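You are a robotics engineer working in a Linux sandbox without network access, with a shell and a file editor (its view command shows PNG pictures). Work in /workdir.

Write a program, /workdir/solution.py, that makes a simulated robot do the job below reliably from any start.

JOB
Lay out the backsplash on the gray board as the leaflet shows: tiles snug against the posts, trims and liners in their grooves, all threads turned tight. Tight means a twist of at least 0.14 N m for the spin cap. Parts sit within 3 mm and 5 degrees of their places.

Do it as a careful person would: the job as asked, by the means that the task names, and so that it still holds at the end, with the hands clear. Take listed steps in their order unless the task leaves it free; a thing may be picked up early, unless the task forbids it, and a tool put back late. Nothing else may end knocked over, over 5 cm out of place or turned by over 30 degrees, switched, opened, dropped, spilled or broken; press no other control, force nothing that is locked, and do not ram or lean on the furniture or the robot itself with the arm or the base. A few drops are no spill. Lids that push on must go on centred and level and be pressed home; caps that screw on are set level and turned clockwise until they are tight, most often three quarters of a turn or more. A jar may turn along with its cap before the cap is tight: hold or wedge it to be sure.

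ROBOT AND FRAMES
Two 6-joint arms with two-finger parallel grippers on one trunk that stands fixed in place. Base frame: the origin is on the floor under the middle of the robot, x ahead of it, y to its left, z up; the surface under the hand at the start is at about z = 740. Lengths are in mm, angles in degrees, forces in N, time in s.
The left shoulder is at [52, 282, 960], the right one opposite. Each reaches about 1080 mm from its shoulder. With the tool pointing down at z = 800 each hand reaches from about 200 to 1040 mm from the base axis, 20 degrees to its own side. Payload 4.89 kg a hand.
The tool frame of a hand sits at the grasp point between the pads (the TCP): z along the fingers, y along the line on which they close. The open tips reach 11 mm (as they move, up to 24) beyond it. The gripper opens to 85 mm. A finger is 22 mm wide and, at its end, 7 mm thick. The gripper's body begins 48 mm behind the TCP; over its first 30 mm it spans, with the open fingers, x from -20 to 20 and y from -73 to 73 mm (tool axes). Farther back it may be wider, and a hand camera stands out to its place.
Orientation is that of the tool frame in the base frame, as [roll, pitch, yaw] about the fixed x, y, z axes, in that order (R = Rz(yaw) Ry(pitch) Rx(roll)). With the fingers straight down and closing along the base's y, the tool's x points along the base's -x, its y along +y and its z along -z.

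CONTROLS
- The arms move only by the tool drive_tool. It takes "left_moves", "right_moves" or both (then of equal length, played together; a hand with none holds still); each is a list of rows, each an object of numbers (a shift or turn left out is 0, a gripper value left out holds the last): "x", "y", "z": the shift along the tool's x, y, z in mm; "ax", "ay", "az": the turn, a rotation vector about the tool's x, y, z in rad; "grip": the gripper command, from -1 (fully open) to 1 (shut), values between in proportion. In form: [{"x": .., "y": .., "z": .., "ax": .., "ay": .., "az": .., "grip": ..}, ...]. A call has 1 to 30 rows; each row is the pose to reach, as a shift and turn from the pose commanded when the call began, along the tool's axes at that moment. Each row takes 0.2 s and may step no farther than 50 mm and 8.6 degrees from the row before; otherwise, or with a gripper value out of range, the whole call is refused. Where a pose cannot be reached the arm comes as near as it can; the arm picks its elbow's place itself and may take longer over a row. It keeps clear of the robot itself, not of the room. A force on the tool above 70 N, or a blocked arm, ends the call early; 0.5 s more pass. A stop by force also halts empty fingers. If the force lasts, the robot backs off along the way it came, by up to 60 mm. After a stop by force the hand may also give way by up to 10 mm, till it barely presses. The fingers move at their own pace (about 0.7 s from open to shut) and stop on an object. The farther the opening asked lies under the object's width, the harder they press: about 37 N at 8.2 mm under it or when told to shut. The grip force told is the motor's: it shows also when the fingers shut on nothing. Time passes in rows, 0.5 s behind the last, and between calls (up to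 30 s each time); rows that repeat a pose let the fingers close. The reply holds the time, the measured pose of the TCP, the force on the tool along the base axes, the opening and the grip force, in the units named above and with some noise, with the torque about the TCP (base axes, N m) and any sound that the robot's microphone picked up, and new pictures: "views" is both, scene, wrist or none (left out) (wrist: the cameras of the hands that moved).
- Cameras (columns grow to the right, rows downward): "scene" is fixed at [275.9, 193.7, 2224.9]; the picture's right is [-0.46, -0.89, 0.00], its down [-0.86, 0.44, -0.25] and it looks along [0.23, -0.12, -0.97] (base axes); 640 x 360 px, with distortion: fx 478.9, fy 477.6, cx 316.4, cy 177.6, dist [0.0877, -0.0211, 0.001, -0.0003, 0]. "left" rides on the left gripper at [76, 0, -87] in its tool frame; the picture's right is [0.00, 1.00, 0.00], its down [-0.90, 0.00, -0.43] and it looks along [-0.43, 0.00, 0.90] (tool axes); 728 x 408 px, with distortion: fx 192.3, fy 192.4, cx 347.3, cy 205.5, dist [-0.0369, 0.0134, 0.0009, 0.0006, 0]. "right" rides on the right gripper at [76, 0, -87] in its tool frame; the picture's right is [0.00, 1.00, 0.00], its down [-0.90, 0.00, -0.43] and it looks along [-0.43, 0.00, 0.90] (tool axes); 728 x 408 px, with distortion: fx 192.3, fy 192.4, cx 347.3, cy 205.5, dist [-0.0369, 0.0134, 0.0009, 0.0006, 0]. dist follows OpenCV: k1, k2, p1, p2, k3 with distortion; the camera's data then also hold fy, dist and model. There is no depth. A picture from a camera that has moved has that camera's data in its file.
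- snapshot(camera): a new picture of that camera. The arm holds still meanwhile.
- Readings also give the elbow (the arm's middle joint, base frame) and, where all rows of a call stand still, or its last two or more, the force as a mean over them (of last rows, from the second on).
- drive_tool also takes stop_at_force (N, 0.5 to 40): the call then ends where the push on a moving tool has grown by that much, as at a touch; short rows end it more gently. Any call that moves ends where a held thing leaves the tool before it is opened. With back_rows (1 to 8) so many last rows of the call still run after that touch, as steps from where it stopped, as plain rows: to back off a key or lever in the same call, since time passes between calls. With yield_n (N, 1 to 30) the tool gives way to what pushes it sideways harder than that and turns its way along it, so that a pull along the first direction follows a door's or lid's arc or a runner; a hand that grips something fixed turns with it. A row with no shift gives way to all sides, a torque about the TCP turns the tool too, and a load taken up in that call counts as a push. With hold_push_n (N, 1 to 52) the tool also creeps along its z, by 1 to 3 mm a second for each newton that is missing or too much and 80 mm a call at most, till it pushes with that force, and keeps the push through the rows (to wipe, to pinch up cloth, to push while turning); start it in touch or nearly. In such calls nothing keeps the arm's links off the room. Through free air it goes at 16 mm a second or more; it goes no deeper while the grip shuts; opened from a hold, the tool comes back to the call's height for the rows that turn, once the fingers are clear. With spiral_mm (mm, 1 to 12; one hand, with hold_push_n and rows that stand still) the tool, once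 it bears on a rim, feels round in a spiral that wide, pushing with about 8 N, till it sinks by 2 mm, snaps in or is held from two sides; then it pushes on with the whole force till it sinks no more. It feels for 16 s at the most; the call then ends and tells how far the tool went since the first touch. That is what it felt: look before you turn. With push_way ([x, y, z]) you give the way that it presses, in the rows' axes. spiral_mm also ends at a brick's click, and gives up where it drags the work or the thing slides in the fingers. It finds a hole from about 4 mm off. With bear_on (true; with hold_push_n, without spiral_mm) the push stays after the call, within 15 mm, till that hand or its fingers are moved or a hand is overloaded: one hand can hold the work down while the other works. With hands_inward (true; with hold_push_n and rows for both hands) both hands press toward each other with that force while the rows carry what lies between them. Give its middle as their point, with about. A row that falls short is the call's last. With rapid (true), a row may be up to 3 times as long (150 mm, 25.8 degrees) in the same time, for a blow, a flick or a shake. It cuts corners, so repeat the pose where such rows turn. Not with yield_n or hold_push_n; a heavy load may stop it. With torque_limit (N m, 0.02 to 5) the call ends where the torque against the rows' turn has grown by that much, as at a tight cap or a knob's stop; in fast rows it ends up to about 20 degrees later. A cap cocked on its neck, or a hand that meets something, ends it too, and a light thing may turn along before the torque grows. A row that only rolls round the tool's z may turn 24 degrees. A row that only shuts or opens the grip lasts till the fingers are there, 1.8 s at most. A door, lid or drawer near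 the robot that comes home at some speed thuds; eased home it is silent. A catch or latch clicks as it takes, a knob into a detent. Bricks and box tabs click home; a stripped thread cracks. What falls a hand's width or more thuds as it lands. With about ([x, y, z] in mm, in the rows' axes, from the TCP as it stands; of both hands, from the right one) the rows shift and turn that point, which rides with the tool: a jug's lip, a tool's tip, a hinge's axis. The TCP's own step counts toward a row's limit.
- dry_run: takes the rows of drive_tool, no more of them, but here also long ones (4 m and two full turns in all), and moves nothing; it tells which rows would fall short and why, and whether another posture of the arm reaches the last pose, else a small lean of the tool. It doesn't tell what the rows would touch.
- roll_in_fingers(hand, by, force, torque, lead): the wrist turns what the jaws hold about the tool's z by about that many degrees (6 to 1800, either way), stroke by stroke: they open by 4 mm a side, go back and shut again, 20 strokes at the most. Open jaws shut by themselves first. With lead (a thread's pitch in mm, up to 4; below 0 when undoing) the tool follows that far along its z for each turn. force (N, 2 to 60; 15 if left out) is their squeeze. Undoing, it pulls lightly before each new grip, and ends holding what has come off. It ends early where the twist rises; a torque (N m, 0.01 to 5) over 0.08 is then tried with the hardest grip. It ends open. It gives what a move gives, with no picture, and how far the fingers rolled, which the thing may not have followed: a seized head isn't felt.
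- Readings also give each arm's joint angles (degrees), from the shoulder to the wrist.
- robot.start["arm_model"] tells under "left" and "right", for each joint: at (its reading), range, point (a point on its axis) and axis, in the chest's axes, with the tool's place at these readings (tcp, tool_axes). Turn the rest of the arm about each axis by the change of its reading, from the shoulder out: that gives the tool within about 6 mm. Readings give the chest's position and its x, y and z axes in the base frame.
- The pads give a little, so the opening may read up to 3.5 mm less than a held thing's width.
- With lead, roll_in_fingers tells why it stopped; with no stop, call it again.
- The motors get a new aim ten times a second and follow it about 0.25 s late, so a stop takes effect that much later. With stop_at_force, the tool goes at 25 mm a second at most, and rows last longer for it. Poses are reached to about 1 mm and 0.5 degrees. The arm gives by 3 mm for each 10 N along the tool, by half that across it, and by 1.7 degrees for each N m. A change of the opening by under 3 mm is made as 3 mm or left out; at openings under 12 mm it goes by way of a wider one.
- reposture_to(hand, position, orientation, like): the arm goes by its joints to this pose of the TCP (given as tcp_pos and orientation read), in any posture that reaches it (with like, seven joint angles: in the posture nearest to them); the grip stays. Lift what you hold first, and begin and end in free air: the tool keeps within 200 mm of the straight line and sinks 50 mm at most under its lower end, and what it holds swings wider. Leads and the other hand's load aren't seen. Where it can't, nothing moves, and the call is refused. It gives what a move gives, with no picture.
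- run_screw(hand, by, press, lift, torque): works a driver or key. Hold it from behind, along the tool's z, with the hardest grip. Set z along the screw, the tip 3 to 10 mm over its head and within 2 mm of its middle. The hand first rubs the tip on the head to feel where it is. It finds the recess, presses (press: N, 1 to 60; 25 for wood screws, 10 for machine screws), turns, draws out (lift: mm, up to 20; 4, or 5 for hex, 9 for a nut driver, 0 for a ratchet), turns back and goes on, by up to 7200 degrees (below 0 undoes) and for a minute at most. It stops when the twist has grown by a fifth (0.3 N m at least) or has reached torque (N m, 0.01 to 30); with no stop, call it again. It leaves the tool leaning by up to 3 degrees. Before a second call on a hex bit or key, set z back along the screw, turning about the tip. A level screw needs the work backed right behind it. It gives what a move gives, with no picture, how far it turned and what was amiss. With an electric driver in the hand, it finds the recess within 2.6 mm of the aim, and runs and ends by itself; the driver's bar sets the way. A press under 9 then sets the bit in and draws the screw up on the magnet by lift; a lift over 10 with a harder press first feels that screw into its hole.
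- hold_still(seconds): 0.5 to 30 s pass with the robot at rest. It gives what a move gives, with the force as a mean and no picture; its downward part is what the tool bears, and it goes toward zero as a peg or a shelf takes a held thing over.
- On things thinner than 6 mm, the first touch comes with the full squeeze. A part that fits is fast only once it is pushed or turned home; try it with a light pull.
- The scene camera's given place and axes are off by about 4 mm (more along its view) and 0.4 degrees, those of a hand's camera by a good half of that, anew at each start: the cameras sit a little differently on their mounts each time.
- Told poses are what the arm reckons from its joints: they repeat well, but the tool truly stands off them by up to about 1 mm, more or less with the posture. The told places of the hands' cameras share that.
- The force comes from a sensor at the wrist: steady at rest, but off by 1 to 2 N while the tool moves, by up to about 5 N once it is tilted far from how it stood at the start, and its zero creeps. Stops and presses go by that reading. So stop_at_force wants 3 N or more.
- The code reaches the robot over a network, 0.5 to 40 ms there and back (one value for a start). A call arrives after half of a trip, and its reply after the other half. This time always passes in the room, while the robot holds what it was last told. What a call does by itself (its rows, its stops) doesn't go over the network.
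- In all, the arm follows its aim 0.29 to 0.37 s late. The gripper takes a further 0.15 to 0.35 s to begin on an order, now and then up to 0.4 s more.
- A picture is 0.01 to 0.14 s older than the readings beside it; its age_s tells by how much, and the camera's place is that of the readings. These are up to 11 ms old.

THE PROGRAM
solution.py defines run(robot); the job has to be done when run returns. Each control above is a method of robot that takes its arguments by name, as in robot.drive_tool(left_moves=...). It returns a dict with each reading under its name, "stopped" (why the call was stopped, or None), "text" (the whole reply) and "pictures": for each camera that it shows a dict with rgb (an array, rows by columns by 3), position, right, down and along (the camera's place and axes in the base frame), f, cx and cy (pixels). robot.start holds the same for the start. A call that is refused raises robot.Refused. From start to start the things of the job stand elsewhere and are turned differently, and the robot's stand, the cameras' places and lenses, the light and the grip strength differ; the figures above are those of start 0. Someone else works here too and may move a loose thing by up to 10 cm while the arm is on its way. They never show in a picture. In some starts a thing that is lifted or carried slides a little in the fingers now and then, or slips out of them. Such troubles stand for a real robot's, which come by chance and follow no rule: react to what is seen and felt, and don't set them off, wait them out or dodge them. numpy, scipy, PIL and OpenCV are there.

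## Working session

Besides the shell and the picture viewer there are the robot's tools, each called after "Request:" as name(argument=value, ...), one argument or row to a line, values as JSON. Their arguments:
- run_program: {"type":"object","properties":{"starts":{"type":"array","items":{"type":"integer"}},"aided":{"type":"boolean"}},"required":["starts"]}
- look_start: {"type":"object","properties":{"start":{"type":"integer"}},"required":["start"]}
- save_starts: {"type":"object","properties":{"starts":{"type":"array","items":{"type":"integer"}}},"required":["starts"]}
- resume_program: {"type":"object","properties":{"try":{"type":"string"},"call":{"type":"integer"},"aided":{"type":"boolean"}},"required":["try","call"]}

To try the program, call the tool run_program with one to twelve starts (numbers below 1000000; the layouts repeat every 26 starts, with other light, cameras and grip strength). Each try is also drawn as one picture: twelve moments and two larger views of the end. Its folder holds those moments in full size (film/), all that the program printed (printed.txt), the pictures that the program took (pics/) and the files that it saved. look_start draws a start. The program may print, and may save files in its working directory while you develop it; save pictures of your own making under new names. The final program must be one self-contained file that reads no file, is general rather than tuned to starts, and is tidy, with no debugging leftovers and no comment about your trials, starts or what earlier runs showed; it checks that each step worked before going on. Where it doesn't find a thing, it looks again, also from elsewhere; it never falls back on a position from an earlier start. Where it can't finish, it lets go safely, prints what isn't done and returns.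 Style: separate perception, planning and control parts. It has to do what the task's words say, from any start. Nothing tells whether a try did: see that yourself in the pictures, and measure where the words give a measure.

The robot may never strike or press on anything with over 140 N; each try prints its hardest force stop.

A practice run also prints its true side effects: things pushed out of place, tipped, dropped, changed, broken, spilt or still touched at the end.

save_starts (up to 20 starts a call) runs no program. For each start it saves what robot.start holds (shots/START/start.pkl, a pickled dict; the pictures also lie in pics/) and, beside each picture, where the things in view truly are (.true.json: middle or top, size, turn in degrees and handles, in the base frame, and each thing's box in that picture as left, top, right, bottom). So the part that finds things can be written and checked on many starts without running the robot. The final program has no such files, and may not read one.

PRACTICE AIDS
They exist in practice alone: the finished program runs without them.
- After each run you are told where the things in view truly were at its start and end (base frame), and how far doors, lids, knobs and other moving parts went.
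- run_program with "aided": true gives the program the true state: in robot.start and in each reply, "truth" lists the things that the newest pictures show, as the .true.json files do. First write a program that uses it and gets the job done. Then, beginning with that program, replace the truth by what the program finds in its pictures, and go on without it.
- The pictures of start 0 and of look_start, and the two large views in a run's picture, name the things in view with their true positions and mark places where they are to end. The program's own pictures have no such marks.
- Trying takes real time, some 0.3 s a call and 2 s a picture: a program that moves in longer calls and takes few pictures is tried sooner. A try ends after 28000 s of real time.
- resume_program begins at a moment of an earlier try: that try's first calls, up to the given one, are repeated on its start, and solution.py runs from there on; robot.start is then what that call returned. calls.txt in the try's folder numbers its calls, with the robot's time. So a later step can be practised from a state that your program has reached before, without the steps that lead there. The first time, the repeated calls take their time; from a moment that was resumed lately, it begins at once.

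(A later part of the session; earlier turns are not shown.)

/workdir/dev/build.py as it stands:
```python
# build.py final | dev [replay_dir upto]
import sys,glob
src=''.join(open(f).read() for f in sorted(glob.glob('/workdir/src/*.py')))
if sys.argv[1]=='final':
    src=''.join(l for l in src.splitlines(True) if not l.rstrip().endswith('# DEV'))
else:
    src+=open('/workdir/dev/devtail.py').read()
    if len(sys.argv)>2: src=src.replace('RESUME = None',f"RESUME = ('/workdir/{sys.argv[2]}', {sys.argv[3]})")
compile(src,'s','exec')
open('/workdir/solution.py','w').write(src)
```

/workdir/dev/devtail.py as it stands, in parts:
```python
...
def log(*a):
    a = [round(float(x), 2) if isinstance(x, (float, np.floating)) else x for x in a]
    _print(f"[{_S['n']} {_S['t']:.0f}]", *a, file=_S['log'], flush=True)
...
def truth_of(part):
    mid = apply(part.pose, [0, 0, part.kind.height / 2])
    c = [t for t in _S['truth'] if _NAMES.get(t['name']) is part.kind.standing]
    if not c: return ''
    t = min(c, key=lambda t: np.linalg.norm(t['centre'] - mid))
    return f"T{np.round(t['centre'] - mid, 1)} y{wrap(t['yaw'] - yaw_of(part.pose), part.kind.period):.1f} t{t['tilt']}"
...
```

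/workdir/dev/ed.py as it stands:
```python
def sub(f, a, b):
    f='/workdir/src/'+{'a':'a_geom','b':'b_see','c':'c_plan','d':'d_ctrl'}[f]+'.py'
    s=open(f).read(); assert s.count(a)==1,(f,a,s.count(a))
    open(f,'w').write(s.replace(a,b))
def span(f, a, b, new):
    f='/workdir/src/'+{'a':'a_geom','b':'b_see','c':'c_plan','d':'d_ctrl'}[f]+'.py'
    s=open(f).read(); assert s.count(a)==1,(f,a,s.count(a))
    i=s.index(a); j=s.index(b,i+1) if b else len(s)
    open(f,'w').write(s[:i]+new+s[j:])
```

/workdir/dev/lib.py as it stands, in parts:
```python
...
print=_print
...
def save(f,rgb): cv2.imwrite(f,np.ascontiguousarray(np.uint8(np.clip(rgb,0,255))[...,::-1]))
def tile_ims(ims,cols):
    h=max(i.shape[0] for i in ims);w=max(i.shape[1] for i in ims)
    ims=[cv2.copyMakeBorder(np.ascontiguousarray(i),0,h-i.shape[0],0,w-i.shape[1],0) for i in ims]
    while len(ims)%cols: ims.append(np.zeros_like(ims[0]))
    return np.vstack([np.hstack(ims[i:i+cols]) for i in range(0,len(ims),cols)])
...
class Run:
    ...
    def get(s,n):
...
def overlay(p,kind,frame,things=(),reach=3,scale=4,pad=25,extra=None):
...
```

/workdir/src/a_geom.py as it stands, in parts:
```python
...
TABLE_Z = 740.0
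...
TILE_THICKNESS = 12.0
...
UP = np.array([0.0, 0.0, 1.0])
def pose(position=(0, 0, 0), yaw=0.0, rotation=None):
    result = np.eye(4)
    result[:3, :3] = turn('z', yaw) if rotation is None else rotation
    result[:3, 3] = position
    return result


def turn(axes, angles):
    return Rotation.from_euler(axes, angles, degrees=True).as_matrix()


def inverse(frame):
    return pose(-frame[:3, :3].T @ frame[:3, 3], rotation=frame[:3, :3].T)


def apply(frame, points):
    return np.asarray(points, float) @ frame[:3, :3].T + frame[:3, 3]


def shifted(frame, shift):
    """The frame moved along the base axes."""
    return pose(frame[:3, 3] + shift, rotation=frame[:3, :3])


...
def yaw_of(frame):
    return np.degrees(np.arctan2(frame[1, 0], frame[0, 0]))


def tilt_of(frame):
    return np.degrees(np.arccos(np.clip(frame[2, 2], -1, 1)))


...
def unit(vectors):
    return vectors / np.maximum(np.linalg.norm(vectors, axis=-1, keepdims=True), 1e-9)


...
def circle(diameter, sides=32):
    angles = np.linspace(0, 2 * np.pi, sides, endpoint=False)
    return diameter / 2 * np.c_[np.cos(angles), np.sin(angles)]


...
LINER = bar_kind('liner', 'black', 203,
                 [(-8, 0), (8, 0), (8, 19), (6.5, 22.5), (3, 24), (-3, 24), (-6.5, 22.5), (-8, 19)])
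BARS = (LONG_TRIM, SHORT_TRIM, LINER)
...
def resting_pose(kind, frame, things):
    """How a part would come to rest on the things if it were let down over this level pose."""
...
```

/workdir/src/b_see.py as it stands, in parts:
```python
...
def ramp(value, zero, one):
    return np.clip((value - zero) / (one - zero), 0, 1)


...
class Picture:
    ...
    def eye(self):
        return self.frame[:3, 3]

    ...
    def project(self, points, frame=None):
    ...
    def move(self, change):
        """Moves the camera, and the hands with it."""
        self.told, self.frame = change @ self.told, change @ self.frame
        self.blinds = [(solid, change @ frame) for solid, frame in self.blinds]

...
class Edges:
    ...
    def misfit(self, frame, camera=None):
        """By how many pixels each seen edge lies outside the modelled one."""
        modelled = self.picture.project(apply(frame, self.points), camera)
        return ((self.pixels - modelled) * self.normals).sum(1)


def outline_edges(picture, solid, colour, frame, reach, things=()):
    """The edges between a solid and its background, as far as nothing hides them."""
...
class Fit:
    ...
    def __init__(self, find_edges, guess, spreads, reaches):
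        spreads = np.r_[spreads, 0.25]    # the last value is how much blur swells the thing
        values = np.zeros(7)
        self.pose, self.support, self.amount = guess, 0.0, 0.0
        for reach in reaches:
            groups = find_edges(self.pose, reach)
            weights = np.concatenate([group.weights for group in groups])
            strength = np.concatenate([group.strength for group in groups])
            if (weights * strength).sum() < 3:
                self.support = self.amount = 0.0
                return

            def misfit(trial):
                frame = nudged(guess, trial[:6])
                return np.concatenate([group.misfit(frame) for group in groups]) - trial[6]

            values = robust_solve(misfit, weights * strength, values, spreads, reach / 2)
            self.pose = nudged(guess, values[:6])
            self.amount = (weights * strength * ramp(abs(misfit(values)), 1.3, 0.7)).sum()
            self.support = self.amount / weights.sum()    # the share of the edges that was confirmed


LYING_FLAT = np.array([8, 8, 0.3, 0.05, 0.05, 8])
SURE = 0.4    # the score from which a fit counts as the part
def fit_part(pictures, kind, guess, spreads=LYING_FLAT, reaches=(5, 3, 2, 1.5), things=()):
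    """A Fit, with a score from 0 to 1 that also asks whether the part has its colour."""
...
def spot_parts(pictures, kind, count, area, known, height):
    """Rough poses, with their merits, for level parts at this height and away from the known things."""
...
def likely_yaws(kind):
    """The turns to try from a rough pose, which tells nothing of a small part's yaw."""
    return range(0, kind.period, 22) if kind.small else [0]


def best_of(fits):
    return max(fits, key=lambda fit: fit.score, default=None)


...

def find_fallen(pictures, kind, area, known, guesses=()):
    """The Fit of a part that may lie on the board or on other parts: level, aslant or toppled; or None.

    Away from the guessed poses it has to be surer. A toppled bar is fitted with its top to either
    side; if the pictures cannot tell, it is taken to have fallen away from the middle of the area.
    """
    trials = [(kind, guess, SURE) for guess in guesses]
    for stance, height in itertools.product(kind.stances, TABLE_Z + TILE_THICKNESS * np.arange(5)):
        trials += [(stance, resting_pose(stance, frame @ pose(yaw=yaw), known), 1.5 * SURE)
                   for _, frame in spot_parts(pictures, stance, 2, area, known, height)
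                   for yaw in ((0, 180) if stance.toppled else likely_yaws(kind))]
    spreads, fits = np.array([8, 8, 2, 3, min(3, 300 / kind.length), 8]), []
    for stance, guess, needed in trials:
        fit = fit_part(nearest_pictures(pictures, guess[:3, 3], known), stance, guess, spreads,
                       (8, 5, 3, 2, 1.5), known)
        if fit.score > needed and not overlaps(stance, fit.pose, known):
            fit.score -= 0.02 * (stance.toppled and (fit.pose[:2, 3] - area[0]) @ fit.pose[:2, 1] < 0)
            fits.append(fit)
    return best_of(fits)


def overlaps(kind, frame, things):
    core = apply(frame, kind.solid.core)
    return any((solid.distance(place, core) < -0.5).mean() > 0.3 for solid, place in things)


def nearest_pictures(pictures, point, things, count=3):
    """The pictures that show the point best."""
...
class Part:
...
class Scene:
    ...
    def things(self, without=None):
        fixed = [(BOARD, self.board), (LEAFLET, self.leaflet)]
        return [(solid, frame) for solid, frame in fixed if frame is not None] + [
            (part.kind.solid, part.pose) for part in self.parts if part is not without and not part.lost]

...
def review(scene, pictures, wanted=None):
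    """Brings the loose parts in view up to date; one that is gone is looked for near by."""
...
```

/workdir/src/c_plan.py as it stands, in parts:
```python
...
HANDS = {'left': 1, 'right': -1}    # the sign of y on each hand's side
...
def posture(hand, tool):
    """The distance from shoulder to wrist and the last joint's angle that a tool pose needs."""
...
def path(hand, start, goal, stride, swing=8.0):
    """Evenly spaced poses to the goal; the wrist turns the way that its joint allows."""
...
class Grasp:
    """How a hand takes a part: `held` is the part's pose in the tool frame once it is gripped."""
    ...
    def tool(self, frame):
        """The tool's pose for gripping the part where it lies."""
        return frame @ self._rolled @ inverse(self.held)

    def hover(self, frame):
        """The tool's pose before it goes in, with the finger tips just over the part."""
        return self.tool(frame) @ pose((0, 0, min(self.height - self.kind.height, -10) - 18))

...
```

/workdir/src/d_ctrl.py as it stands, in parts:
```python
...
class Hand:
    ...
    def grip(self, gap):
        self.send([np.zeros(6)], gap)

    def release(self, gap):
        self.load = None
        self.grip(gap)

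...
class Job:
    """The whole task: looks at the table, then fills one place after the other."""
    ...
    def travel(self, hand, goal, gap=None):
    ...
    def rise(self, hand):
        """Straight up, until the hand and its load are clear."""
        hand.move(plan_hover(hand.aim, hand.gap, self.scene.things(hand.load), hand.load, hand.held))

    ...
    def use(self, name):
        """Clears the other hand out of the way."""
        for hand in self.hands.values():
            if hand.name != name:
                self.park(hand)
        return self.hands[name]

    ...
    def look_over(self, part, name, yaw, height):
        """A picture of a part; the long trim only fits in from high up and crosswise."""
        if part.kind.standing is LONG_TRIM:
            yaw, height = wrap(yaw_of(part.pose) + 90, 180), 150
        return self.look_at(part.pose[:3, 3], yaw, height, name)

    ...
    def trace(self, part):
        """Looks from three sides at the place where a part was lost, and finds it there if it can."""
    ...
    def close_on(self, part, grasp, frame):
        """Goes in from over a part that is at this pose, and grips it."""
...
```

```bash
cd /workdir; grep -E "TOPPLE|traced|top seen|take|!!|gripped|inspect" runs/022_start29/log.txt | cut -c1-190 | head -70
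```

```text
[6 1041] TOPPLE short trim [ 877.21 -316.7   740.  ] top toward [-0.94 -0.33  0.  ]
[12 1047] traced short trim TOPPLED (-71, array([ 866.77, -319.99,  738.13]), 1, np.float64(1.0)) T[3.3 1.  1.9] y-0.2 t90
[12 1047]    top seen toward [0.94 0.33 0.01]
[19 1064] TOPPLE short trim [895.29 385.92 740.  ] top toward [ 0.65  0.76 -0.  ]
[25 1072] traced short trim TOPPLED (139, array([904.4 , 395.62, 738.67]), 0, np.float64(1.0)) T[1.7 1.4 0. ] y-0.1 t90
[25 1072]    top seen toward [-0.65 -0.76  0.  ]
[31 1087] TOPPLE liner [848.71 158.8  740.  ] top toward [-0.99  0.1   0.  ]
[37 1094] traced liner  (90, array([690.98,  19.8 , 753.36]), 7, np.float64(0.83)) T[148.5 -82.4 -13.3] y4.1 t0
[37 1094]    top seen toward [-0.99  0.    0.12]
[45 1118] TOPPLE liner [840.47 -64.52 740.  ] top toward [ 1.    0.07 -0.  ]
[52 1129] traced liner  (94, array([860.72, -62.66, 742.67]), 9, np.float64(0.93)) T[ 1.1  0.9 -2.6] y-0.3 t0
[52 1129]    top seen toward [-0.99 -0.07 -0.15]
[58 1147] take short trim left [904.64 395.98 740.  ] 139 gap 46.0 height 2.0 lean 0 T[1.4 1.  0. ] y-0.2 t90
[64 1154] gripped 24.1 [-0.78  0.57 -0.16  0.    0.1   0.09] [-0.4  0.2  1.1]
[70 1168] take short trim right [451.18  11.94 827.66] 180 gap 34.0 height 7.0 lean 45 T[ 418.8 -322.5  -90.2] y-71.0 t90
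[73 1173] gripped 11.8 [ 0.29 -0.58 -0.02  0.1  -0.15 -0.14] [-4.  -1.7 -2.6]
[95 1208] take short trim left [628.29 264.83 752.  ] -180 gap 34.0 height 16.0 lean 0 T[0.7 1.2 0. ] y0.8 t180
[98 1213] gripped 11.8 [0.44 0.38 0.37 0.   0.1  0.03] [ 0.4 -0.1  0.5]
[111 1226] inspect 1.0 [ 0.25  0.33 -0.41  0.03  0.2  -0.19] T[-0.4 12.8  7.6] y0.3 t180
[117 1234] traced liner  (83, array([831.9 , 160.01, 740.89]), 3, np.float64(0.89)) T[ 1.5  0.8 -0.9] y0.6 t0
[124 1255] take short trim right [ 867.09 -320.46  738.23] -71 gap 46.0 height 5.0 lean 1 T[3.  1.5 1.8] y0.0 t90
[128 1260] gripped 24.1 [ 0.54  0.25  0.16 -0.26  0.09 -0.37] [-1.   0.3  1.2]
[133 1273] take short trim left [450.7  -11.86 827.67] 0 gap 34.0 height 7.0 lean 45 T[178.3 268.4 -68.2] y0.1 t180
[137 1278] gripped 11.8 [-0.45  0.53  0.14 -0.3   0.1  -0.04] [ 2.6 -3.   2.2]
[159 1313] take short trim right [ 626.48 -187.52  752.  ] -1 gap 34.0 height 16.0 lean 0 T[ 243.5 -131.5  -18. ] y-70.3 t90
[165 1321] gripped 11.8 [-0.75 -0.36  0.24 -0.2  -0.1  -0.09] [-1.   0.3  1.4]
[178 1334] inspect 1.0 [-0.59 -0.44 -0.07 -0.38  0.14  0.09] T[ 242.5 -145.5  -14.8] y-71.0 t90
[184 1347] take long trim left [770.06  31.5  740.  ] 86 gap 34.0 height 4.0 lean 0 T[0.9 0.5 0. ] y0.3 t0
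[187 1351] gripped 11.8 [-0.19 -0.49  0.06  0.2  -0.2  -0.15] [0.3 0.5 0.5]
[205 1377] take long trim left [551.88  42.   752.  ] 90 gap 34.0 height 16.0 lean 0 T[219.1 -10.  -12. ] y-3.7 t0
[208 1381] gripped 11.8 [-0.12 -0.6  -0.54  0.1   0.5  -0.04] [0.  0.6 0.2]
[225 1401] inspect 0.79 [-0.19  0.03  0.03  0.19 -0.21  0.11] T[201.9  -7.3  -8.9] y-4.0 t0
[230 1409] take liner left [831.96 159.71 740.74] 84 gap 38.0 height 4.0 lean 3 T[ 1.4  0.9 -0.7] y0.0 t0
[234 1415] gripped 15.9 [ 0.2   0.31 -0.3  -0.25  0.05 -0.06] [0.5 0.2 0.5]
[251 1434] take liner left [708.72 142.74 752.  ] 90 gap 38.0 height 16.0 lean 0 T[124.3  18.3 -12. ] y-5.8 t0
[254 1438] gripped 15.9 [-0.02  0.24  0.31  0.2   0.2   0.03] [-0.4  0.4  0. ]
[268 1452] inspect 0.64 [ 0.32  0.38  0.36 -0.02 -0.08 -0.06] T[143.1  19.   -9.2] y-5.8 t0
[274 1462] take liner right [860.7  -62.37 742.69] 94 gap 38.0 height 4.0 lean 9 T[ 1.1  0.7 -2.5] y-0.2 t0
[279 1469] gripped 16.3 [ 0.57  0.11  1.14 -0.5  -0.29  0.07] [-1.7  0.2  2.4]
[296 1489] take liner right [708.55 -64.11 752.  ] 90 gap 38.0 height 16.0 lean 0 T[151.5   2.1 -12. ] y3.8 t0
[299 1493] gripped 15.9 [-0.16 -0.    0.89  0.2  -0.1  -0.02] [-0.3  0.4  1. ]
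[313 1507] inspect 0.81 [-0.92  0.41  0.35 -0.22 -0.35  0.35] T[170.6   2.3  -9.2] y3.8 t0
[326 1534] !! Done.
```

```bash
cd /workdir/dev; cat > t28.py <<'E'
from t17 import *
import lib,os; os.chdir('/workdir')
r=Run('022_start29'); ns=[n for n in sorted(r.looks) if 31<n<=37]
ps=[r.get(n)[0] for n in ns]; p,sc=r.get(ns[-1]); part=[q for q in sc.parts if q.lost][0]; th=sc.things()
fit=find_fallen(ps,part.kind,(part.pose[:2,3],170+part.kind.length/2),th,[part.pose])
true=fit_part(ps,LINER,pose((833,160,740),84),np.array([8,8,2,3,1.5,8]),things=th); print(fit.score,fit.pose[:3,3],true.score,true.support,true.fill,true.pose[:3,3])
ims=[]
for p in ps:
    im=cv2.resize(np.uint8(p.rgb),None,fx=1.3,fy=1.3)
    for f in (fit,true):
        e=outline_edges(p,LINER.skin,'black',f.pose,2,th)
        for m,g,st in zip(p.project(apply(f.pose,e.points)),e.pixels,e.strength):
            cv2.circle(im,tuple(np.int32((m+.5)*1.3).tolist()),1,(0,255,0) if st>0.5 and np.linalg.norm(m-g)<1.2 else (255,0,255),-1)
    ims.append(np.ascontiguousarray(im[::-1,::-1]))
save('tmp/a.png',tile_ims(ims,2))
E
python3 t28.py
```

```text
0.8272896641816749 [690.98  19.8  753.36] 0.8740354252908866 0.9016218393564854 0.96940356 [833.67 160.19 740.42]
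```

View /workdir/tmp/a.png

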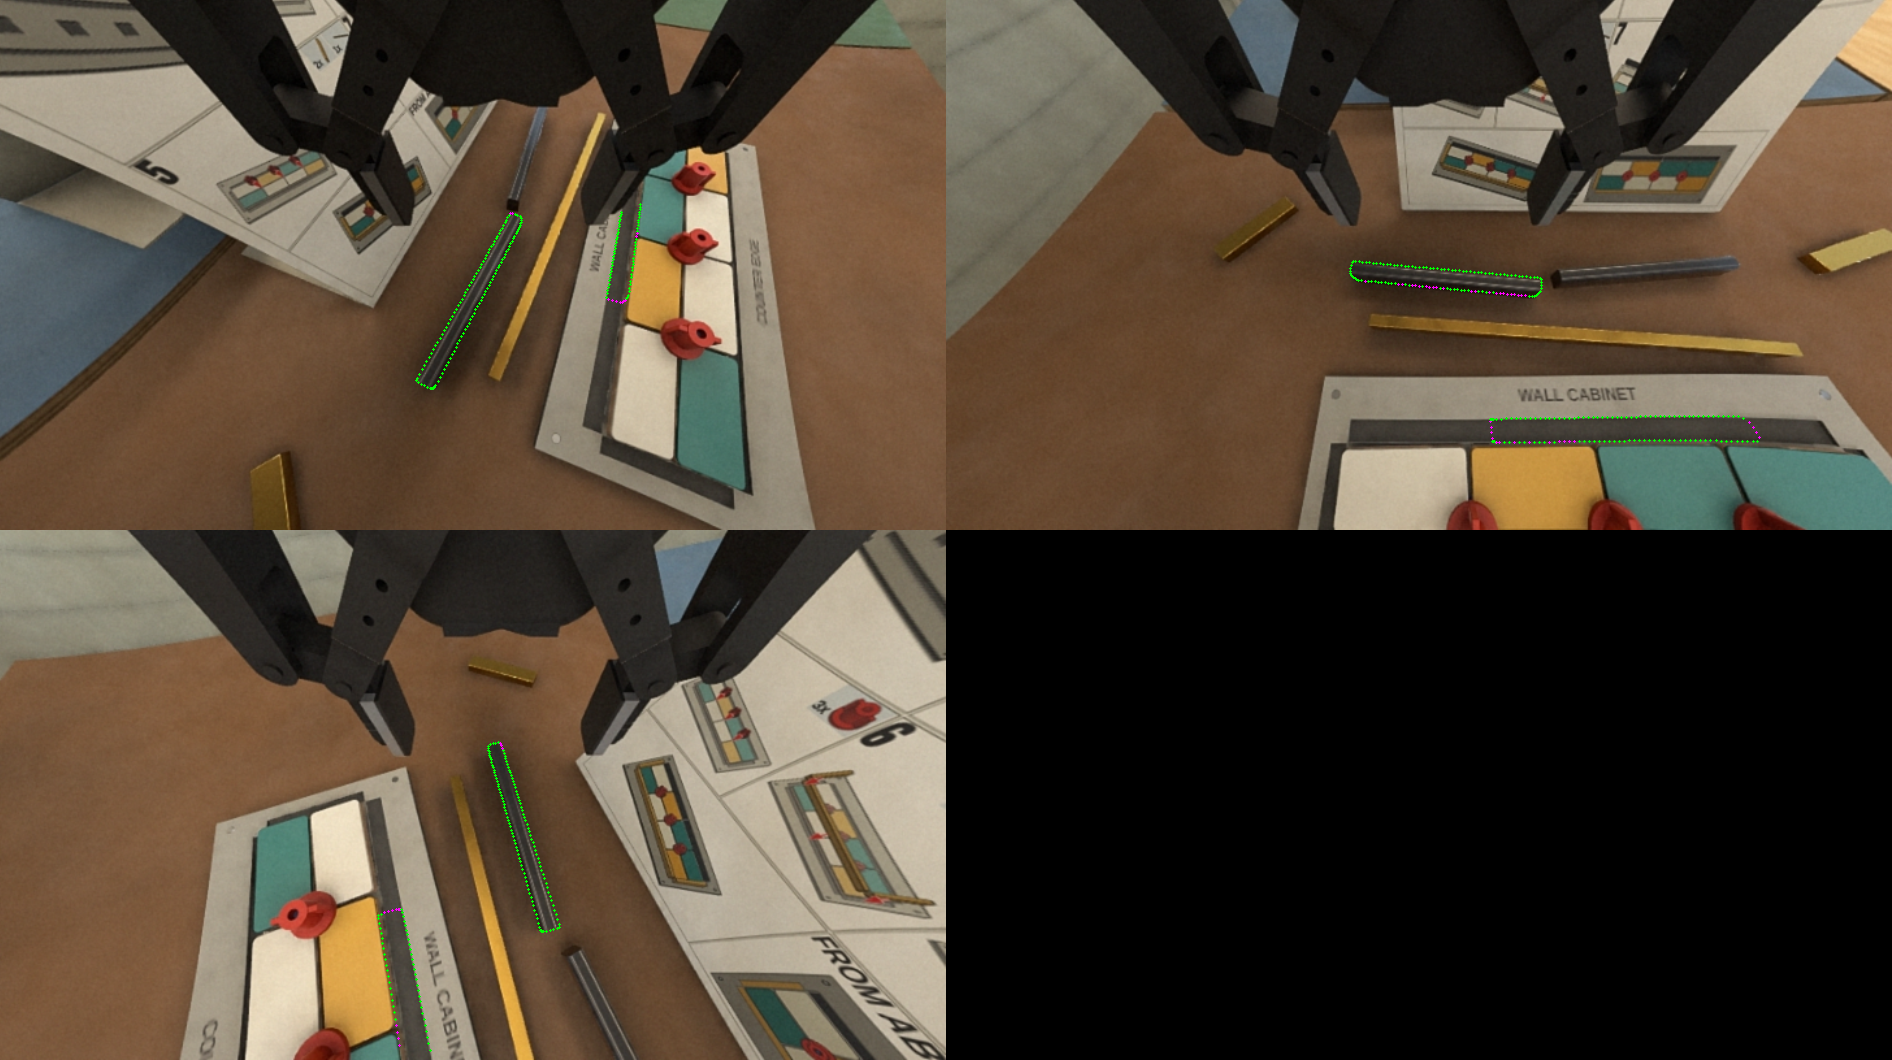

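```bash
cd /workdir/dev; cat > e8.py <<'E'
from ed import *
sub('b', """            self.amount = (weights * strength * ramp(abs(misfit(values)), 1.3, 0.7)).sum()
            self.support = self.amount / weights.sum()    # the share of the edges that was confirmed
""", """            confirmed = weights * strength * ramp(abs(misfit(values)), 1.3, 0.7)
            self.amount = confirmed.sum()
            self.support = self.amount / weights.sum()    # the share of the edges that was confirmed
            along = abs(np.concatenate([group.points[:, 0] for group in groups]))
            ends = along > along.max() - 0.1
            self.ends = (confirmed[ends].sum() + 1) / (weights[ends].sum() + 1)    # that share at the ends
""")
sub('b', "self.pose, self.support, self.amount = guess, 0.0, 0.0", "self.pose, self.support, self.amount, self.ends = guess, 0.0, 0.0, 0.0")
sub('b', """        if fit.score > needed and not overlaps""", """        if kind.standing in BARS:
            fit.score *= 0.4 + 0.6 * min(fit.ends / 0.8, 1)    # a groove or a longer bar has the same sides
        if fit.score > needed and not overlaps""")
sub('b', "spot_parts(pictures, stance, 2, area, known, height)", "spot_parts(pictures, stance, 3, area, known, height)")
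E
python3 e8.py; cat > t29.py <<'E'
from t17 import *
import lib,os,re; os.chdir('/workdir')
for d in sys.argv[1:] or sorted(glob.glob('runs/01[789]_*')+glob.glob('runs/02*')):
    if not os.path.exists(d+'/log.txt'): continue
    hits=[int(l.split()[0][1:]) for l in open(d+'/log.txt') if ' traced ' in l and ('trim' in l or 'liner' in l)]
    if not hits: continue
    r=Run('/workdir/'+d)
    for top in hits[:4]:
        ns=[n for n in sorted(r.looks) if n<=top and 'trace' in r.looks[n]['caller']][-3:]
        ps=[r.get(n)[0] for n in ns]; p,sc=r.get(ns[-1]); lost=[q for q in sc.parts if q.lost and q.kind.standing in BARS]
        if not lost: continue
        part=min(lost,key=lambda q:np.linalg.norm(q.pose[:2,3]-p.eye[:2])); t=time.time()
        fit=find_fallen(ps,part.kind,(part.pose[:2,3],170+part.kind.length/2),sc.things(),[part.pose])
        S['truth']=sum([q.truth for q in ps],[])
        print(d[5:],top,part.kind.name,fit and (fit.kind.toppled,fit.pose[:3,3].round(),fit.pose[:2,1],round(tilt_of(fit.pose)),round(fit.score,2),round(fit.ends,2),truth_of(Part(fit.kind,fit.pose))),round(time.time()-t),flush=True)
E
python3 t29.py 2>&1 | sed 's/np.float64//g'
```

```text
017_start11 785 long trim (False, array([675.,  40., 748.]), array([-1.,  0.]), 3, (0.62), (0.67), 'T[-5.2 -1.6  1.9] y0.1 t31') 11
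017_start11 931 liner (True, array([796., -94., 751.]), array([1.  , 0.02]), 1, (0.65), (0.48), 'T[-1.1  0.4  5.8] y0.0 t45') 7
017_start7 640 short trim (False, array([900., 269., 738.]), array([-0.22,  0.98]), 1, (0.99), (0.96), 'T[0.5 1.3 2.1] y0.5 t0') 7
018_start17 849 liner (False, array([ 887., -129.,  742.]), array([-0.98, -0.  ]), 10, (0.98), (0.9), 'T[-0.8 -1.2 -1.7] y0.0 t0') 8
018_start18 754 long trim (False, array([830.,  58., 738.]), array([-1., -0.]), 0, (0.99), (0.96), 'T[-0.1 -0.9  2.2] y-0.1 t0') 11
018_start22 666 short trim (False, array([1000.,  303.,  740.]), array([-0.94, -0.34]), 1, (0.98), (0.9), 'T[0.  0.2 0.2] y0.3 t0') 7
018_start23 687 short trim (False, array([ 901., -362.,  738.]), array([-0.69,  0.72]), 1, (0.99), (0.94), 'T[1.4 0.3 2.3] y0.3 t0') 5
019_start24 772 long trim (False, array([785., -85., 739.]), array([-0.99,  0.1 ]), 1, (0.99), (0.84), 'T[1.2 0.7 1.1] y-0.1 t0') 12
020_start29 751 long trim (False, array([768.,  32., 739.]), array([-1.  ,  0.08]), 0, (0.89), (0.68), 'T[ 2.1 -0.2  1.2] y0.6 t0') 12
020_start43 725 short trim (False, array([1072., -326.,  739.]), array([-0.25,  0.97]), 0, (0.94), (0.88), 'T[ 0.7 -0.3  0.8] y0.3 t0') 4
020_start43 751 short trim None 5
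020_start43 775 short trim (False, array([1072., -325.,  739.]), array([-0.25,  0.97]), 1, (0.93), (0.86), 'T[ 0.9 -1.   0.7] y0.3 t0') 4
020_start43 801 short trim None 5
020_start45 677 short trim (False, array([1071., -241.,  739.]), array([-0.47,  0.88]), 1, (1.0), (0.97), 'T[1.1 0.5 1.1] y-0.3 t0') 6
020_start45 760 long trim (True, array([842.,  86., 739.]), array([ 0.99, -0.12]), 1, (0.94), (0.75), 'T[1.4 1.1 1.5] y-0.1 t90') 14
021_start45 6 long trim (True, array([842.,  86., 738.]), array([ 0.99, -0.12]), 1, (0.95), (0.76), 'T[1.4 1.  1.9] y-0.0 t90') 13
022_start29 12 short trim (True, array([ 867., -320.,  738.]), array([0.94, 0.33]), 1, (1.0), (0.98), 'T[3.3 1.  1.9] y-0.2 t90') 6
022_start29 25 short trim (True, array([904., 396., 739.]), array([-0.65, -0.76]), 0, (1.0), (1.0), 'T[1.6 1.4 1.3] y-0.1 t90') 6
022_start29 37 liner None 8
022_start29 52 liner (False, array([861., -63., 743.]), array([-0.99, -0.07]), 9, (0.86), (0.7), 'T[ 1.1  1.  -2.5] y-0.3 t0') 8
```

```bash
cd /workdir/dev; cat > t30.py <<'E'
from t17 import *
import lib,os,re; os.chdir('/workdir')
for d,top in [a.split(':') for a in sys.argv[1:]]:
    r=Run(d); top=int(top)
    ns=[n for n in sorted(r.looks) if n<=top and 'trace' in r.looks[n]['caller']][-3:]
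    ps=[r.get(n)[0] for n in ns]; p,sc=r.get(ns[-1]); lost=[q for q in sc.parts if q.lost and q.kind.standing in BARS]
    part=min(lost,key=lambda q:np.linalg.norm(q.pose[:2,3]-p.eye[:2])); kind=part.kind; known=sc.things(); area=(part.pose[:2,3],170+kind.length/2)
    S['truth']=sum([q.truth for q in ps],[]); out=[]
    spreads=np.array([8, 8, 2, 3, min(3, 300 / kind.length), 8])
    for stance,h in itertools.product(kind.stances,TABLE_Z+12*np.arange(5)):
        for m,f in spot_parts(ps,stance,3,area,known,h):
          for yaw in ((0,180) if stance.toppled else (0,)):
            g=resting_pose(stance,f@pose(yaw=yaw),known)
            fit=fit_part(nearest_pictures(ps,g[:3,3],known),stance,g,spreads,(8,5,3,2,1.5),known)
            out.append((round(fit.score*(0.4+0.6*min(fit.ends/0.8,1)),2),round(fit.score,2),round(fit.ends,2),stance.toppled,h,round(float(m),2),f[:2,3].round(),round(yaw_of(f)),g[2,3].round(),round(tilt_of(g)),'->',fit.pose[:3,3].round(),round(tilt_of(fit.pose)),overlaps(stance,fit.pose,known),truth_of(Part(stance,fit.pose))))
    print(d,top)
    for o in sorted(out,key=lambda o:-o[0])[:4]: print('  ',*o)
    if top==37:
        for o in out:
            if o[4]==740: print('     ',*o)
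E
python3 t30.py 022_start29:37 020_start43:751 020_start43:801 017_start11:785 017_start11:931 | sed 's/np.float64//g'
```

```text
022_start29 37
   0.55 0.83 0.36 False 776.0 0.83 [698.  19.] 86 752.0 0 -> [691.  20. 753.] 7 False T[148.5 -82.8 -13.3] y4.1 t0
   0.52 0.69 0.48 False 752.0 0.91 [692.  22.] 90 752.0 0 -> [691.  26. 753.] 6 False T[148.7 -89.  -13. ] y4.0 t0
   0.52 0.69 0.46 False 764.0 0.9 [695.  22.] 90 752.0 0 -> [691.  26. 753.] 6 False T[148.6 -88.9 -13. ] y4.0 t0
   0.45 0.54 0.57 False 776.0 0.69 [824. 160.] 83 740.0 0 -> [832. 161. 738.] 8 False T[ 2.5 -0.8  1.9] y0.7 t0
      0.42 0.5 0.58 False 740.0 0.9 [833. 160.] 83 740.0 0 -> [830. 161. 740.] 7 False T[4.4 0.2 0.3] y0.0 t0
      0.1 0.16 0.26 False 740.0 0.35 [848. 289.] 83 740.0 0 -> [847. 287. 741.] 5 False T[ -12.8 -126.5   -0.8] y-0.1 t0
      0.26 0.4 0.32 True 740.0 0.76 [833. 160.] 83 740.0 0 -> [837. 161. 740.] 1 False T[-4.2  0.1  4.3] y0.2 t0
      0.18 0.29 0.31 True 740.0 0.76 [833. 160.] 83 740.0 0 -> [837. 162. 735.] 4 False T[-3.4 -1.4  9.5] y1.1 t0
020_start43 751
   0.34 0.43 0.52 False 764.0 0.45 [ 663. -168.] 102 764.0 1 -> [ 654. -168.  764.] 1 False T[ 24.6 370.8 -14.6] y89.6 t0
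   0.21 0.47 0.08 False 764.0 0.47 [ 834. -126.] 84 764.0 0 -> [ 833. -128.  761.] 1 False T[ 239.5 -198.4  -20.6] y-72.4 t0
   0.21 0.37 0.23 True 764.0 0.36 [657. -84.] 78 766.0 9 -> [652. -80. 766.] 8 False T[ 27.6 283.1 -10.9] y-88.9 t0
   0.21 0.37 0.23 True 764.0 0.36 [657. -84.] 78 766.0 9 -> [652. -80. 766.] 8 False T[ 27.6 283.1 -10.9] y-88.9 t0
020_start43 801
   0.36 0.47 0.48 True 764.0 0.43 [ 658. -164.] 102 764.0 1 -> [ 651. -167.  765.] 3 False T[ 27.4 369.8 -10.5] y87.9 t0
   0.36 0.47 0.48 True 764.0 0.43 [ 658. -164.] 102 764.0 1 -> [ 651. -167.  765.] 3 False T[ 27.4 369.8 -10.5] y87.9 t0
   0.35 0.44 0.53 False 764.0 0.47 [ 661. -164.] 102 764.0 1 -> [ 654. -168.  764.] 1 False T[ 25.  370.6 -14.6] y89.8 t0
   0.35 0.44 0.53 False 776.0 0.45 [ 658. -170.] 96 764.0 1 -> [ 654. -167.  764.] 1 False T[ 25.1 370.6 -14.5] y89.9 t0
017_start11 785
   0.62 0.69 0.67 False 752.0 0.95 [668.  39.] 90 752.0 0 -> [675.  40. 748.] 3 False T[-5.2 -1.6  1.9] y0.1 t31
   0.62 0.68 0.67 False 764.0 0.94 [668.  36.] 90 752.0 0 -> [675.  40. 748.] 3 False T[-5.2 -1.5  1.8] y0.1 t31
   0.39 0.61 0.32 True 776.0 0.77 [668.  39.] 90 759.0 31 -> [677.  39. 756.] 34 False T[-3.5  0.2  1. ] y0.0 t31
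   0.39 0.61 0.32 True 776.0 0.77 [668.  39.] 90 759.0 31 -> [677.  39. 756.] 34 False T[-3.5  0.2  1. ] y0.0 t31
017_start11 931
   0.65 0.86 0.48 True 752.0 0.9 [804. -87.] 90 752.0 0 -> [796. -94. 751.] 1 False T[-1.1  0.4  5.8] y0.0 t45
   0.43 0.78 0.2 True 764.0 0.9 [801. -84.] 90 752.0 0 -> [796. -86. 751.] 1 False T[-1.  -7.5  6.1] y0.0 t45
   0.4 0.75 0.18 True 776.0 0.89 [798. -78.] 90 752.0 0 -> [796. -83. 751.] 1 False T[ -1.  -10.5   6.1] y-0.0 t45
   0.38 0.77 0.12 False 776.0 0.9 [798. -78.] 90 752.0 0 -> [799. -85. 746.] 2 False T[-4.3 -8.2  7.4] y-0.1 t45
```

```bash
cd /workdir/dev; cat > e9.py <<'E'
from ed import *
span('b', "def find_fallen(", "def overlaps(", '''def find_fallen(pictures, kind, area, known, guesses=()):
    """The Fit of a part that may lie on the board or on other parts: level, aslant or toppled; or None.

    A toppled bar is fitted with its top to either side. If the pictures cannot tell which is right,
    it is taken to have fallen away from the middle of the area.
    """
    trials = [(kind, guess) for guess in guesses]
    for stance, height in itertools.product(kind.stances, TABLE_Z + TILE_THICKNESS * np.arange(5)):
        trials += [(stance, resting_pose(stance, frame @ pose(yaw=yaw), known))
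                   for _, frame in spot_parts(pictures, stance, 3, area, known, height)
                   for yaw in ((0, 180) if stance.toppled else likely_yaws(kind))]
    spreads, fits = np.array([8, 8, 2, 3, min(3, 300 / kind.length), 8]), []
    for (stance, guess), reaches in itertools.product(trials, ((8, 5, 3, 2, 1.5), (4, 2.5, 1.5))):
        fit = fit_part(nearest_pictures(pictures, guess[:3, 3], known), stance, guess, spreads, reaches, known)
        if kind.standing in BARS:
            fit.score *= 0.4 + 0.6 * ramp(fit.ends, 0.25, 0.75)    # a groove or a longer bar has the same sides
        if stance.toppled and (fit.pose[:2, 3] - area[0]) @ fit.pose[:2, 1] < 0:
            fit.score -= 0.02
        fits.append(fit)
    return best_of(fit for fit in fits if fit.score > SURE and not overlaps(fit.kind, fit.pose, known))


''')
E
python3 e9.py; python3 t29.py runs/017_start11 runs/022_start29 runs/020_start43 2>&1 | sed 's/np.float64//g'
cat > hook_topple.py <<'E'
# practice set-up: lay the loose liners on their sides before the job goes on
_work = Job.work
def _toppling(job):
    for k, part in enumerate([p for p in job.scene.parts if not p.placed and p.kind is LINER]):
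        name = 'left' if part.pose[1, 3] > 0 else 'right'
        hand = job.use(name)
        slot = job.slots[-1]
        grasp = min((Grasp(name, LINER, 15, y) for y in (0, 180)), key=lambda g: abs(posture(name, g.tool(part.pose))[1]))
        review(job.scene, [job.look_over(part, name, 0, 130)], part)
        hand.grip(grasp.gap); job.travel(hand, grasp.hover(part.pose)); job.close_on(part, grasp, part.pose); job.rise(hand)
        spot = pose((SPOTS[k][0], SPOTS[k][1] * HANDS[name], TABLE_Z), SPOTS[k][2])
        opts = [spot @ pose(yaw=y) @ pose((0, 0, 7), rotation=turn('x', r)) for y in (0, 180) for r in (42, -42)]
        opts = [f for f in opts if reaches(name, f @ inverse(hand.held), wrist_turn=130)]
        f = opts[SPOTS[k][3] % len(opts)]; tool = f @ inverse(hand.held)
        job.travel(hand, shifted(tool, 50 * UP)); hand.move(tool); hand.release(34); hand.move(hand.aim @ pose((0, 0, -50))); hand.move(shifted(hand.aim, 60 * UP))
        log('TOPPLE', part.pose[:3, 3], 'top toward', unit(f[:2, 2]))
        part.lost = True; part.pose = shifted(spot, 40 * f[:3, 2] * [1, 1, 0])
        job.trace(part)
        log('   top seen toward', part.pose[:3, 1])
    _work(job)
Job.work = _toppling
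SPOTS = [(640, 420, 70, 0), (620, 400, 20, 1)]
E
cp hook_topple.py hook.py; cd ..; python3 dev/build.py dev runs/020_start29 796
```

```text
017_start11 785 long trim (False, array([675.,  40., 748.]), array([-1.,  0.]), 3, (0.62), (0.67), 'T[-5.2 -1.5  1.8] y0.1 t31') 13
017_start11 931 liner (True, array([796., -94., 751.]), array([1.  , 0.02]), 1, (0.58), (0.48), 'T[-1.1  0.4  5.8] y0.0 t45') 10
022_start29 12 short trim (True, array([ 867., -320.,  738.]), array([0.94, 0.33]), 1, (1.0), (0.98), 'T[3.3 1.  1.9] y-0.2 t90') 7
022_start29 25 short trim (True, array([904., 396., 739.]), array([-0.65, -0.76]), 0, (1.0), (1.0), 'T[1.6 1.4 1.3] y-0.1 t90') 8
022_start29 37 liner (False, array([834., 160., 740.]), array([-0.99,  0.11]), 5, (0.87), (0.92), 'T[ 0.3  0.5 -0.3] y0.2 t0') 11
022_start29 52 liner (False, array([861., -63., 743.]), array([-0.99, -0.07]), 9, (0.87), (0.7), 'T[ 1.1  1.  -2.5] y-0.3 t0') 12
020_start43 725 short trim (False, array([1072., -326.,  739.]), array([-0.25,  0.97]), 0, (0.94), (0.88), 'T[ 0.7 -0.3  0.8] y0.3 t0') 6
020_start43 751 short trim None 7
020_start43 775 short trim (False, array([1072., -325.,  739.]), array([-0.25,  0.97]), 0, (0.93), (0.87), 'T[ 1.  -0.9  0.6] y0.3 t0') 6
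020_start43 801 short trim None 7
```

Request:
resume_program(
  try="020_start29",
  call=796,
  aided=true,
)

```text
start 29: the program ran to its end; ended at 1492 s after 146 calls; force stops 0; side effects: none; picture: runs/023_start29/film.png
truly, at the start (base frame, mm): leveling post middle [586.0, 511.0, 758.0], turned 156.0 degrees; leveling post middle [775.0, 455.0, 758.0], turned -108.0 degrees; leveling post middle [694.0, 482.0, 758.0], turned 166.0 degrees; teal glazed tile middle [616.0, 359.0, 746.0], turned -67.0 degrees; white glazed tile middle [675.0, -314.0, 746.0], turned -75.0 degrees; white glazed tile middle [385.0, 305.0, 746.0], turned 123.0 degrees; yellow glazed tile middle [543.0, -241.0, 746.0], turned -164.0 degrees; white glazed tile middle [783.0, 344.0, 746.0], turned 97.0 degrees; yellow glazed tile middle [413.0, -338.0, 746.0], turned -39.0 degrees; teal glazed tile middle [702.0, 368.0, 746.0], turned -90.0 degrees; teal glazed tile middle [771.0, -272.0, 746.0], turned -96.0 degrees; brass edge trim middle [771.0, 32.0, 752.0], turned -94.0 degrees; pencil liner middle [849.0, 160.0, 752.0], turned -96.0 degrees; short end trim middle [897.0, 386.0, 752.0], turned -41.0 degrees; pencil liner middle [841.0, -63.0, 752.0], turned -86.0 degrees; short end trim middle [880.0, -315.0, 752.0], turned -71.0 degrees
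truly, at the end (base frame, mm): leveling post middle [630.0, 143.0, 767.0], turned -90.0 degrees; leveling post middle [630.0, 40.0, 767.0], turned 180.0 degrees; teal glazed tile middle [603.0, 194.0, 758.0], turned -90.0 degrees; white glazed tile middle [603.0, -11.0, 758.0], turned 91.0 degrees; white glazed tile middle [603.0, 91.0, 758.0], turned 90.0 degrees; yellow glazed tile middle [604.0, -115.0, 758.0], turned -89.0 degrees; white glazed tile middle [656.0, 194.0, 758.0], turned 91.0 degrees; yellow glazed tile middle [657.0, 91.0, 758.0], turned 90.0 degrees; teal glazed tile middle [657.0, -114.0, 758.0], turned 89.0 degrees; teal glazed tile middle [657.0, -11.0, 758.0], turned -90.0 degrees; brass edge trim middle [570.0, 40.0, 761.0], turned -90.0 degrees; pencil liner middle [691.0, -63.0, 761.0], turned -90.0 degrees; short end trim middle [630.0, 253.0, 761.0], turned 0.0 degrees; pencil liner middle [692.0, 142.0, 761.0], turned -90.0 degrees; short end trim middle [630.0, -173.0, 761.0], turned 0.0 degrees; spin cap middle [630.0, -63.0, 778.0], turned 180.0 degrees
[146] Done.
```

```bash
cd /workdir; grep -E "TOPPLE|traced|top seen|take|!!|gripped|inspect" runs/023_start29/log.txt | cut -c1-190 | head -50
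```

```text
[4 1247] take liner left [848.75 158.69 740.  ] 84 gap 38.0 height 15.0 lean 0 T[0.3 1.3 0. ] y-0.0 t0
[7 1251] gripped 15.9 [-0.16  0.73  0.31 -0.1  -0.   -0.2 ] [0.4 0.7 1.2]
[15 1263] TOPPLE [640.35 420.69 745.7 ] top toward [ 0.94 -0.34]
[21 1271] traced liner TOPPLED (-110, array([658.13, 413.86, 739.26]), 2, np.float64(0.87)) T[0.3 2.2 0. ] y0.1 t90
[21 1271]    top seen toward [ 0.94 -0.34  0.  ]
[26 1296] take liner right [840.56 -64.39 740.  ] 94 gap 38.0 height 15.0 lean 0 T[0.4 1.4 0. ] y-0.2 t0
[28 1298] gripped 15.9 [ 0.06 -0.29 -0.11  0.2  -0.    0.13] [-1.2  0.1  1.6]
[36 1310] TOPPLE [ 619.8  -400.36  746.9 ] top toward [-0.34  0.94]
[42 1320] traced liner  (20, array([ 620.07, -399.03,  740.64]), 5, np.float64(0.74)) T[ 3.4 -0.1 -0.6] y-0.0 t0
[42 1320]    top seen toward [-0.34  0.94  0.08]
[47 1337] take liner right [ 620.5  -398.88  740.82] 20 gap 38.0 height 4.0 lean 5 T[ 3.  -0.3 -0.8] y-0.1 t0
[52 1344] gripped 15.9 [-0.76 -0.09  0.36  0.32  0.04  0.3 ] [-0.8  0.4  1.1]
[67 1371] take liner left [710.09 140.31 752.  ] 90 gap 38.0 height 16.0 lean 0 T[0.9 0.7 0. ] y0.0 t0
[70 1376] gripped 15.9 [ 0.29  0.35  0.22 -0.2  -0.2   0.12] [-0.1  0.2  0.6]
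[83 1388] inspect 0.64 [-0.43 -0.24 -0.26 -0.03 -0.13  0.02] T[1.4 0.7 0.4] y0.1 t0
[89 1397] take liner left [657.68 414.65 740.  ] -110 gap 46.0 height 2.0 lean 0 T[0.3 1.3 0. ] y0.1 t90
[92 1401] gripped 24.1 [ 0.16 -0.16 -0.17  0.1   0.3   0.3 ] [-1.4  0.4  2.4]
[97 1413] take liner right [450.32  13.78 825.99] -180 gap 38.0 height 7.0 lean 45 T[241.6 136.7 -73.5] y89.6 t0
[101 1419] gripped 15.9 [ 0.45 -0.36 -0.23 -0.   -0.17 -0.26] [-4.1  0.6 -2.3]
[118 1446] take liner right [709.87 -65.21 752.  ] -90 gap 38.0 height 16.0 lean 0 T[1.1 1.2 0. ] y0.1 t0
[121 1450] gripped 15.9 [-0.18  0.34  0.19 -0.2   0.1  -0.01] [-1.2  0.5  1.3]
[133 1464] inspect 0.91 [-0.31  0.91  0.46 -0.22  0.24  0.  ] T[ 2.1  0.5 -0.3] y0.1 t0
[146 1492] !! Done.
```

```bash
cd /workdir; rm dev/hook.py; cd dev; cat > t31.py <<'E'
from t17 import *
import lib,os,re; os.chdir('/workdir')
r=Run('023_start29'); L=LINER.stances[1]; ims=[]
for ns in ([n for n in sorted(r.looks) if n<=21][-3:],[n for n in sorted(r.looks) if n<=89][-2:]):
    ps=[r.get(n)[0] for n in ns]; p,sc=r.get(ns[-1]); th=[t for t in sc.things() if t[0] is not L.solid]
    for yaw in (-110,70):
        for sp,re_ in ((np.array([8,8,2,3,1.5,8]),(8,5,3,2,1.5)),(np.array([8,8,2,3,1.5,8]),(4,2.5,1.5)),(LYING_FLAT,(5,3,2,1.5))):
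            fit=fit_part(ps,L,pose((658,415,740),yaw),sp,re_,th); print(ns,yaw,round(fit.score,2),round(fit.ends,2),fit.pose[:3,3],round(tilt_of(fit.pose)))
        if len(ns)==3: ims+=[overlay(p,L,fit.pose,th,scale=3,pad=10) for p in ps]
save('tmp/a.png',tile_ims(ims,3))
E
python3 t31.py
```

```text
[17, 19, 21] -110 0.89 0.87 [658.13 413.86 739.25] 2
[17, 19, 21] -110 0.89 0.87 [658.06 413.86 739.32] 2
[17, 19, 21] -110 0.89 0.87 [657.72 413.79 739.97] 0
[17, 19, 21] 70 0.82 0.86 [657.19 414.36 738.14] 1
[17, 19, 21] 70 0.82 0.86 [657.18 414.36 738.17] 1
[17, 19, 21] 70 0.79 0.88 [657.04 414.3  739.75] 0
[86, 89] -110 0.92 0.89 [657.17 414.88 738.81] 3
[86, 89] -110 0.92 0.89 [657.18 414.88 738.81] 3
[86, 89] -110 0.89 0.88 [657.68 414.65 739.87] 0
[86, 89] 70 0.9 0.83 [657.61 414.79 738.21] 1
[86, 89] 70 0.9 0.83 [657.61 414.8  738.19] 1
[86, 89] 70 0.89 0.85 [657.35 414.79 739.85] 0
```

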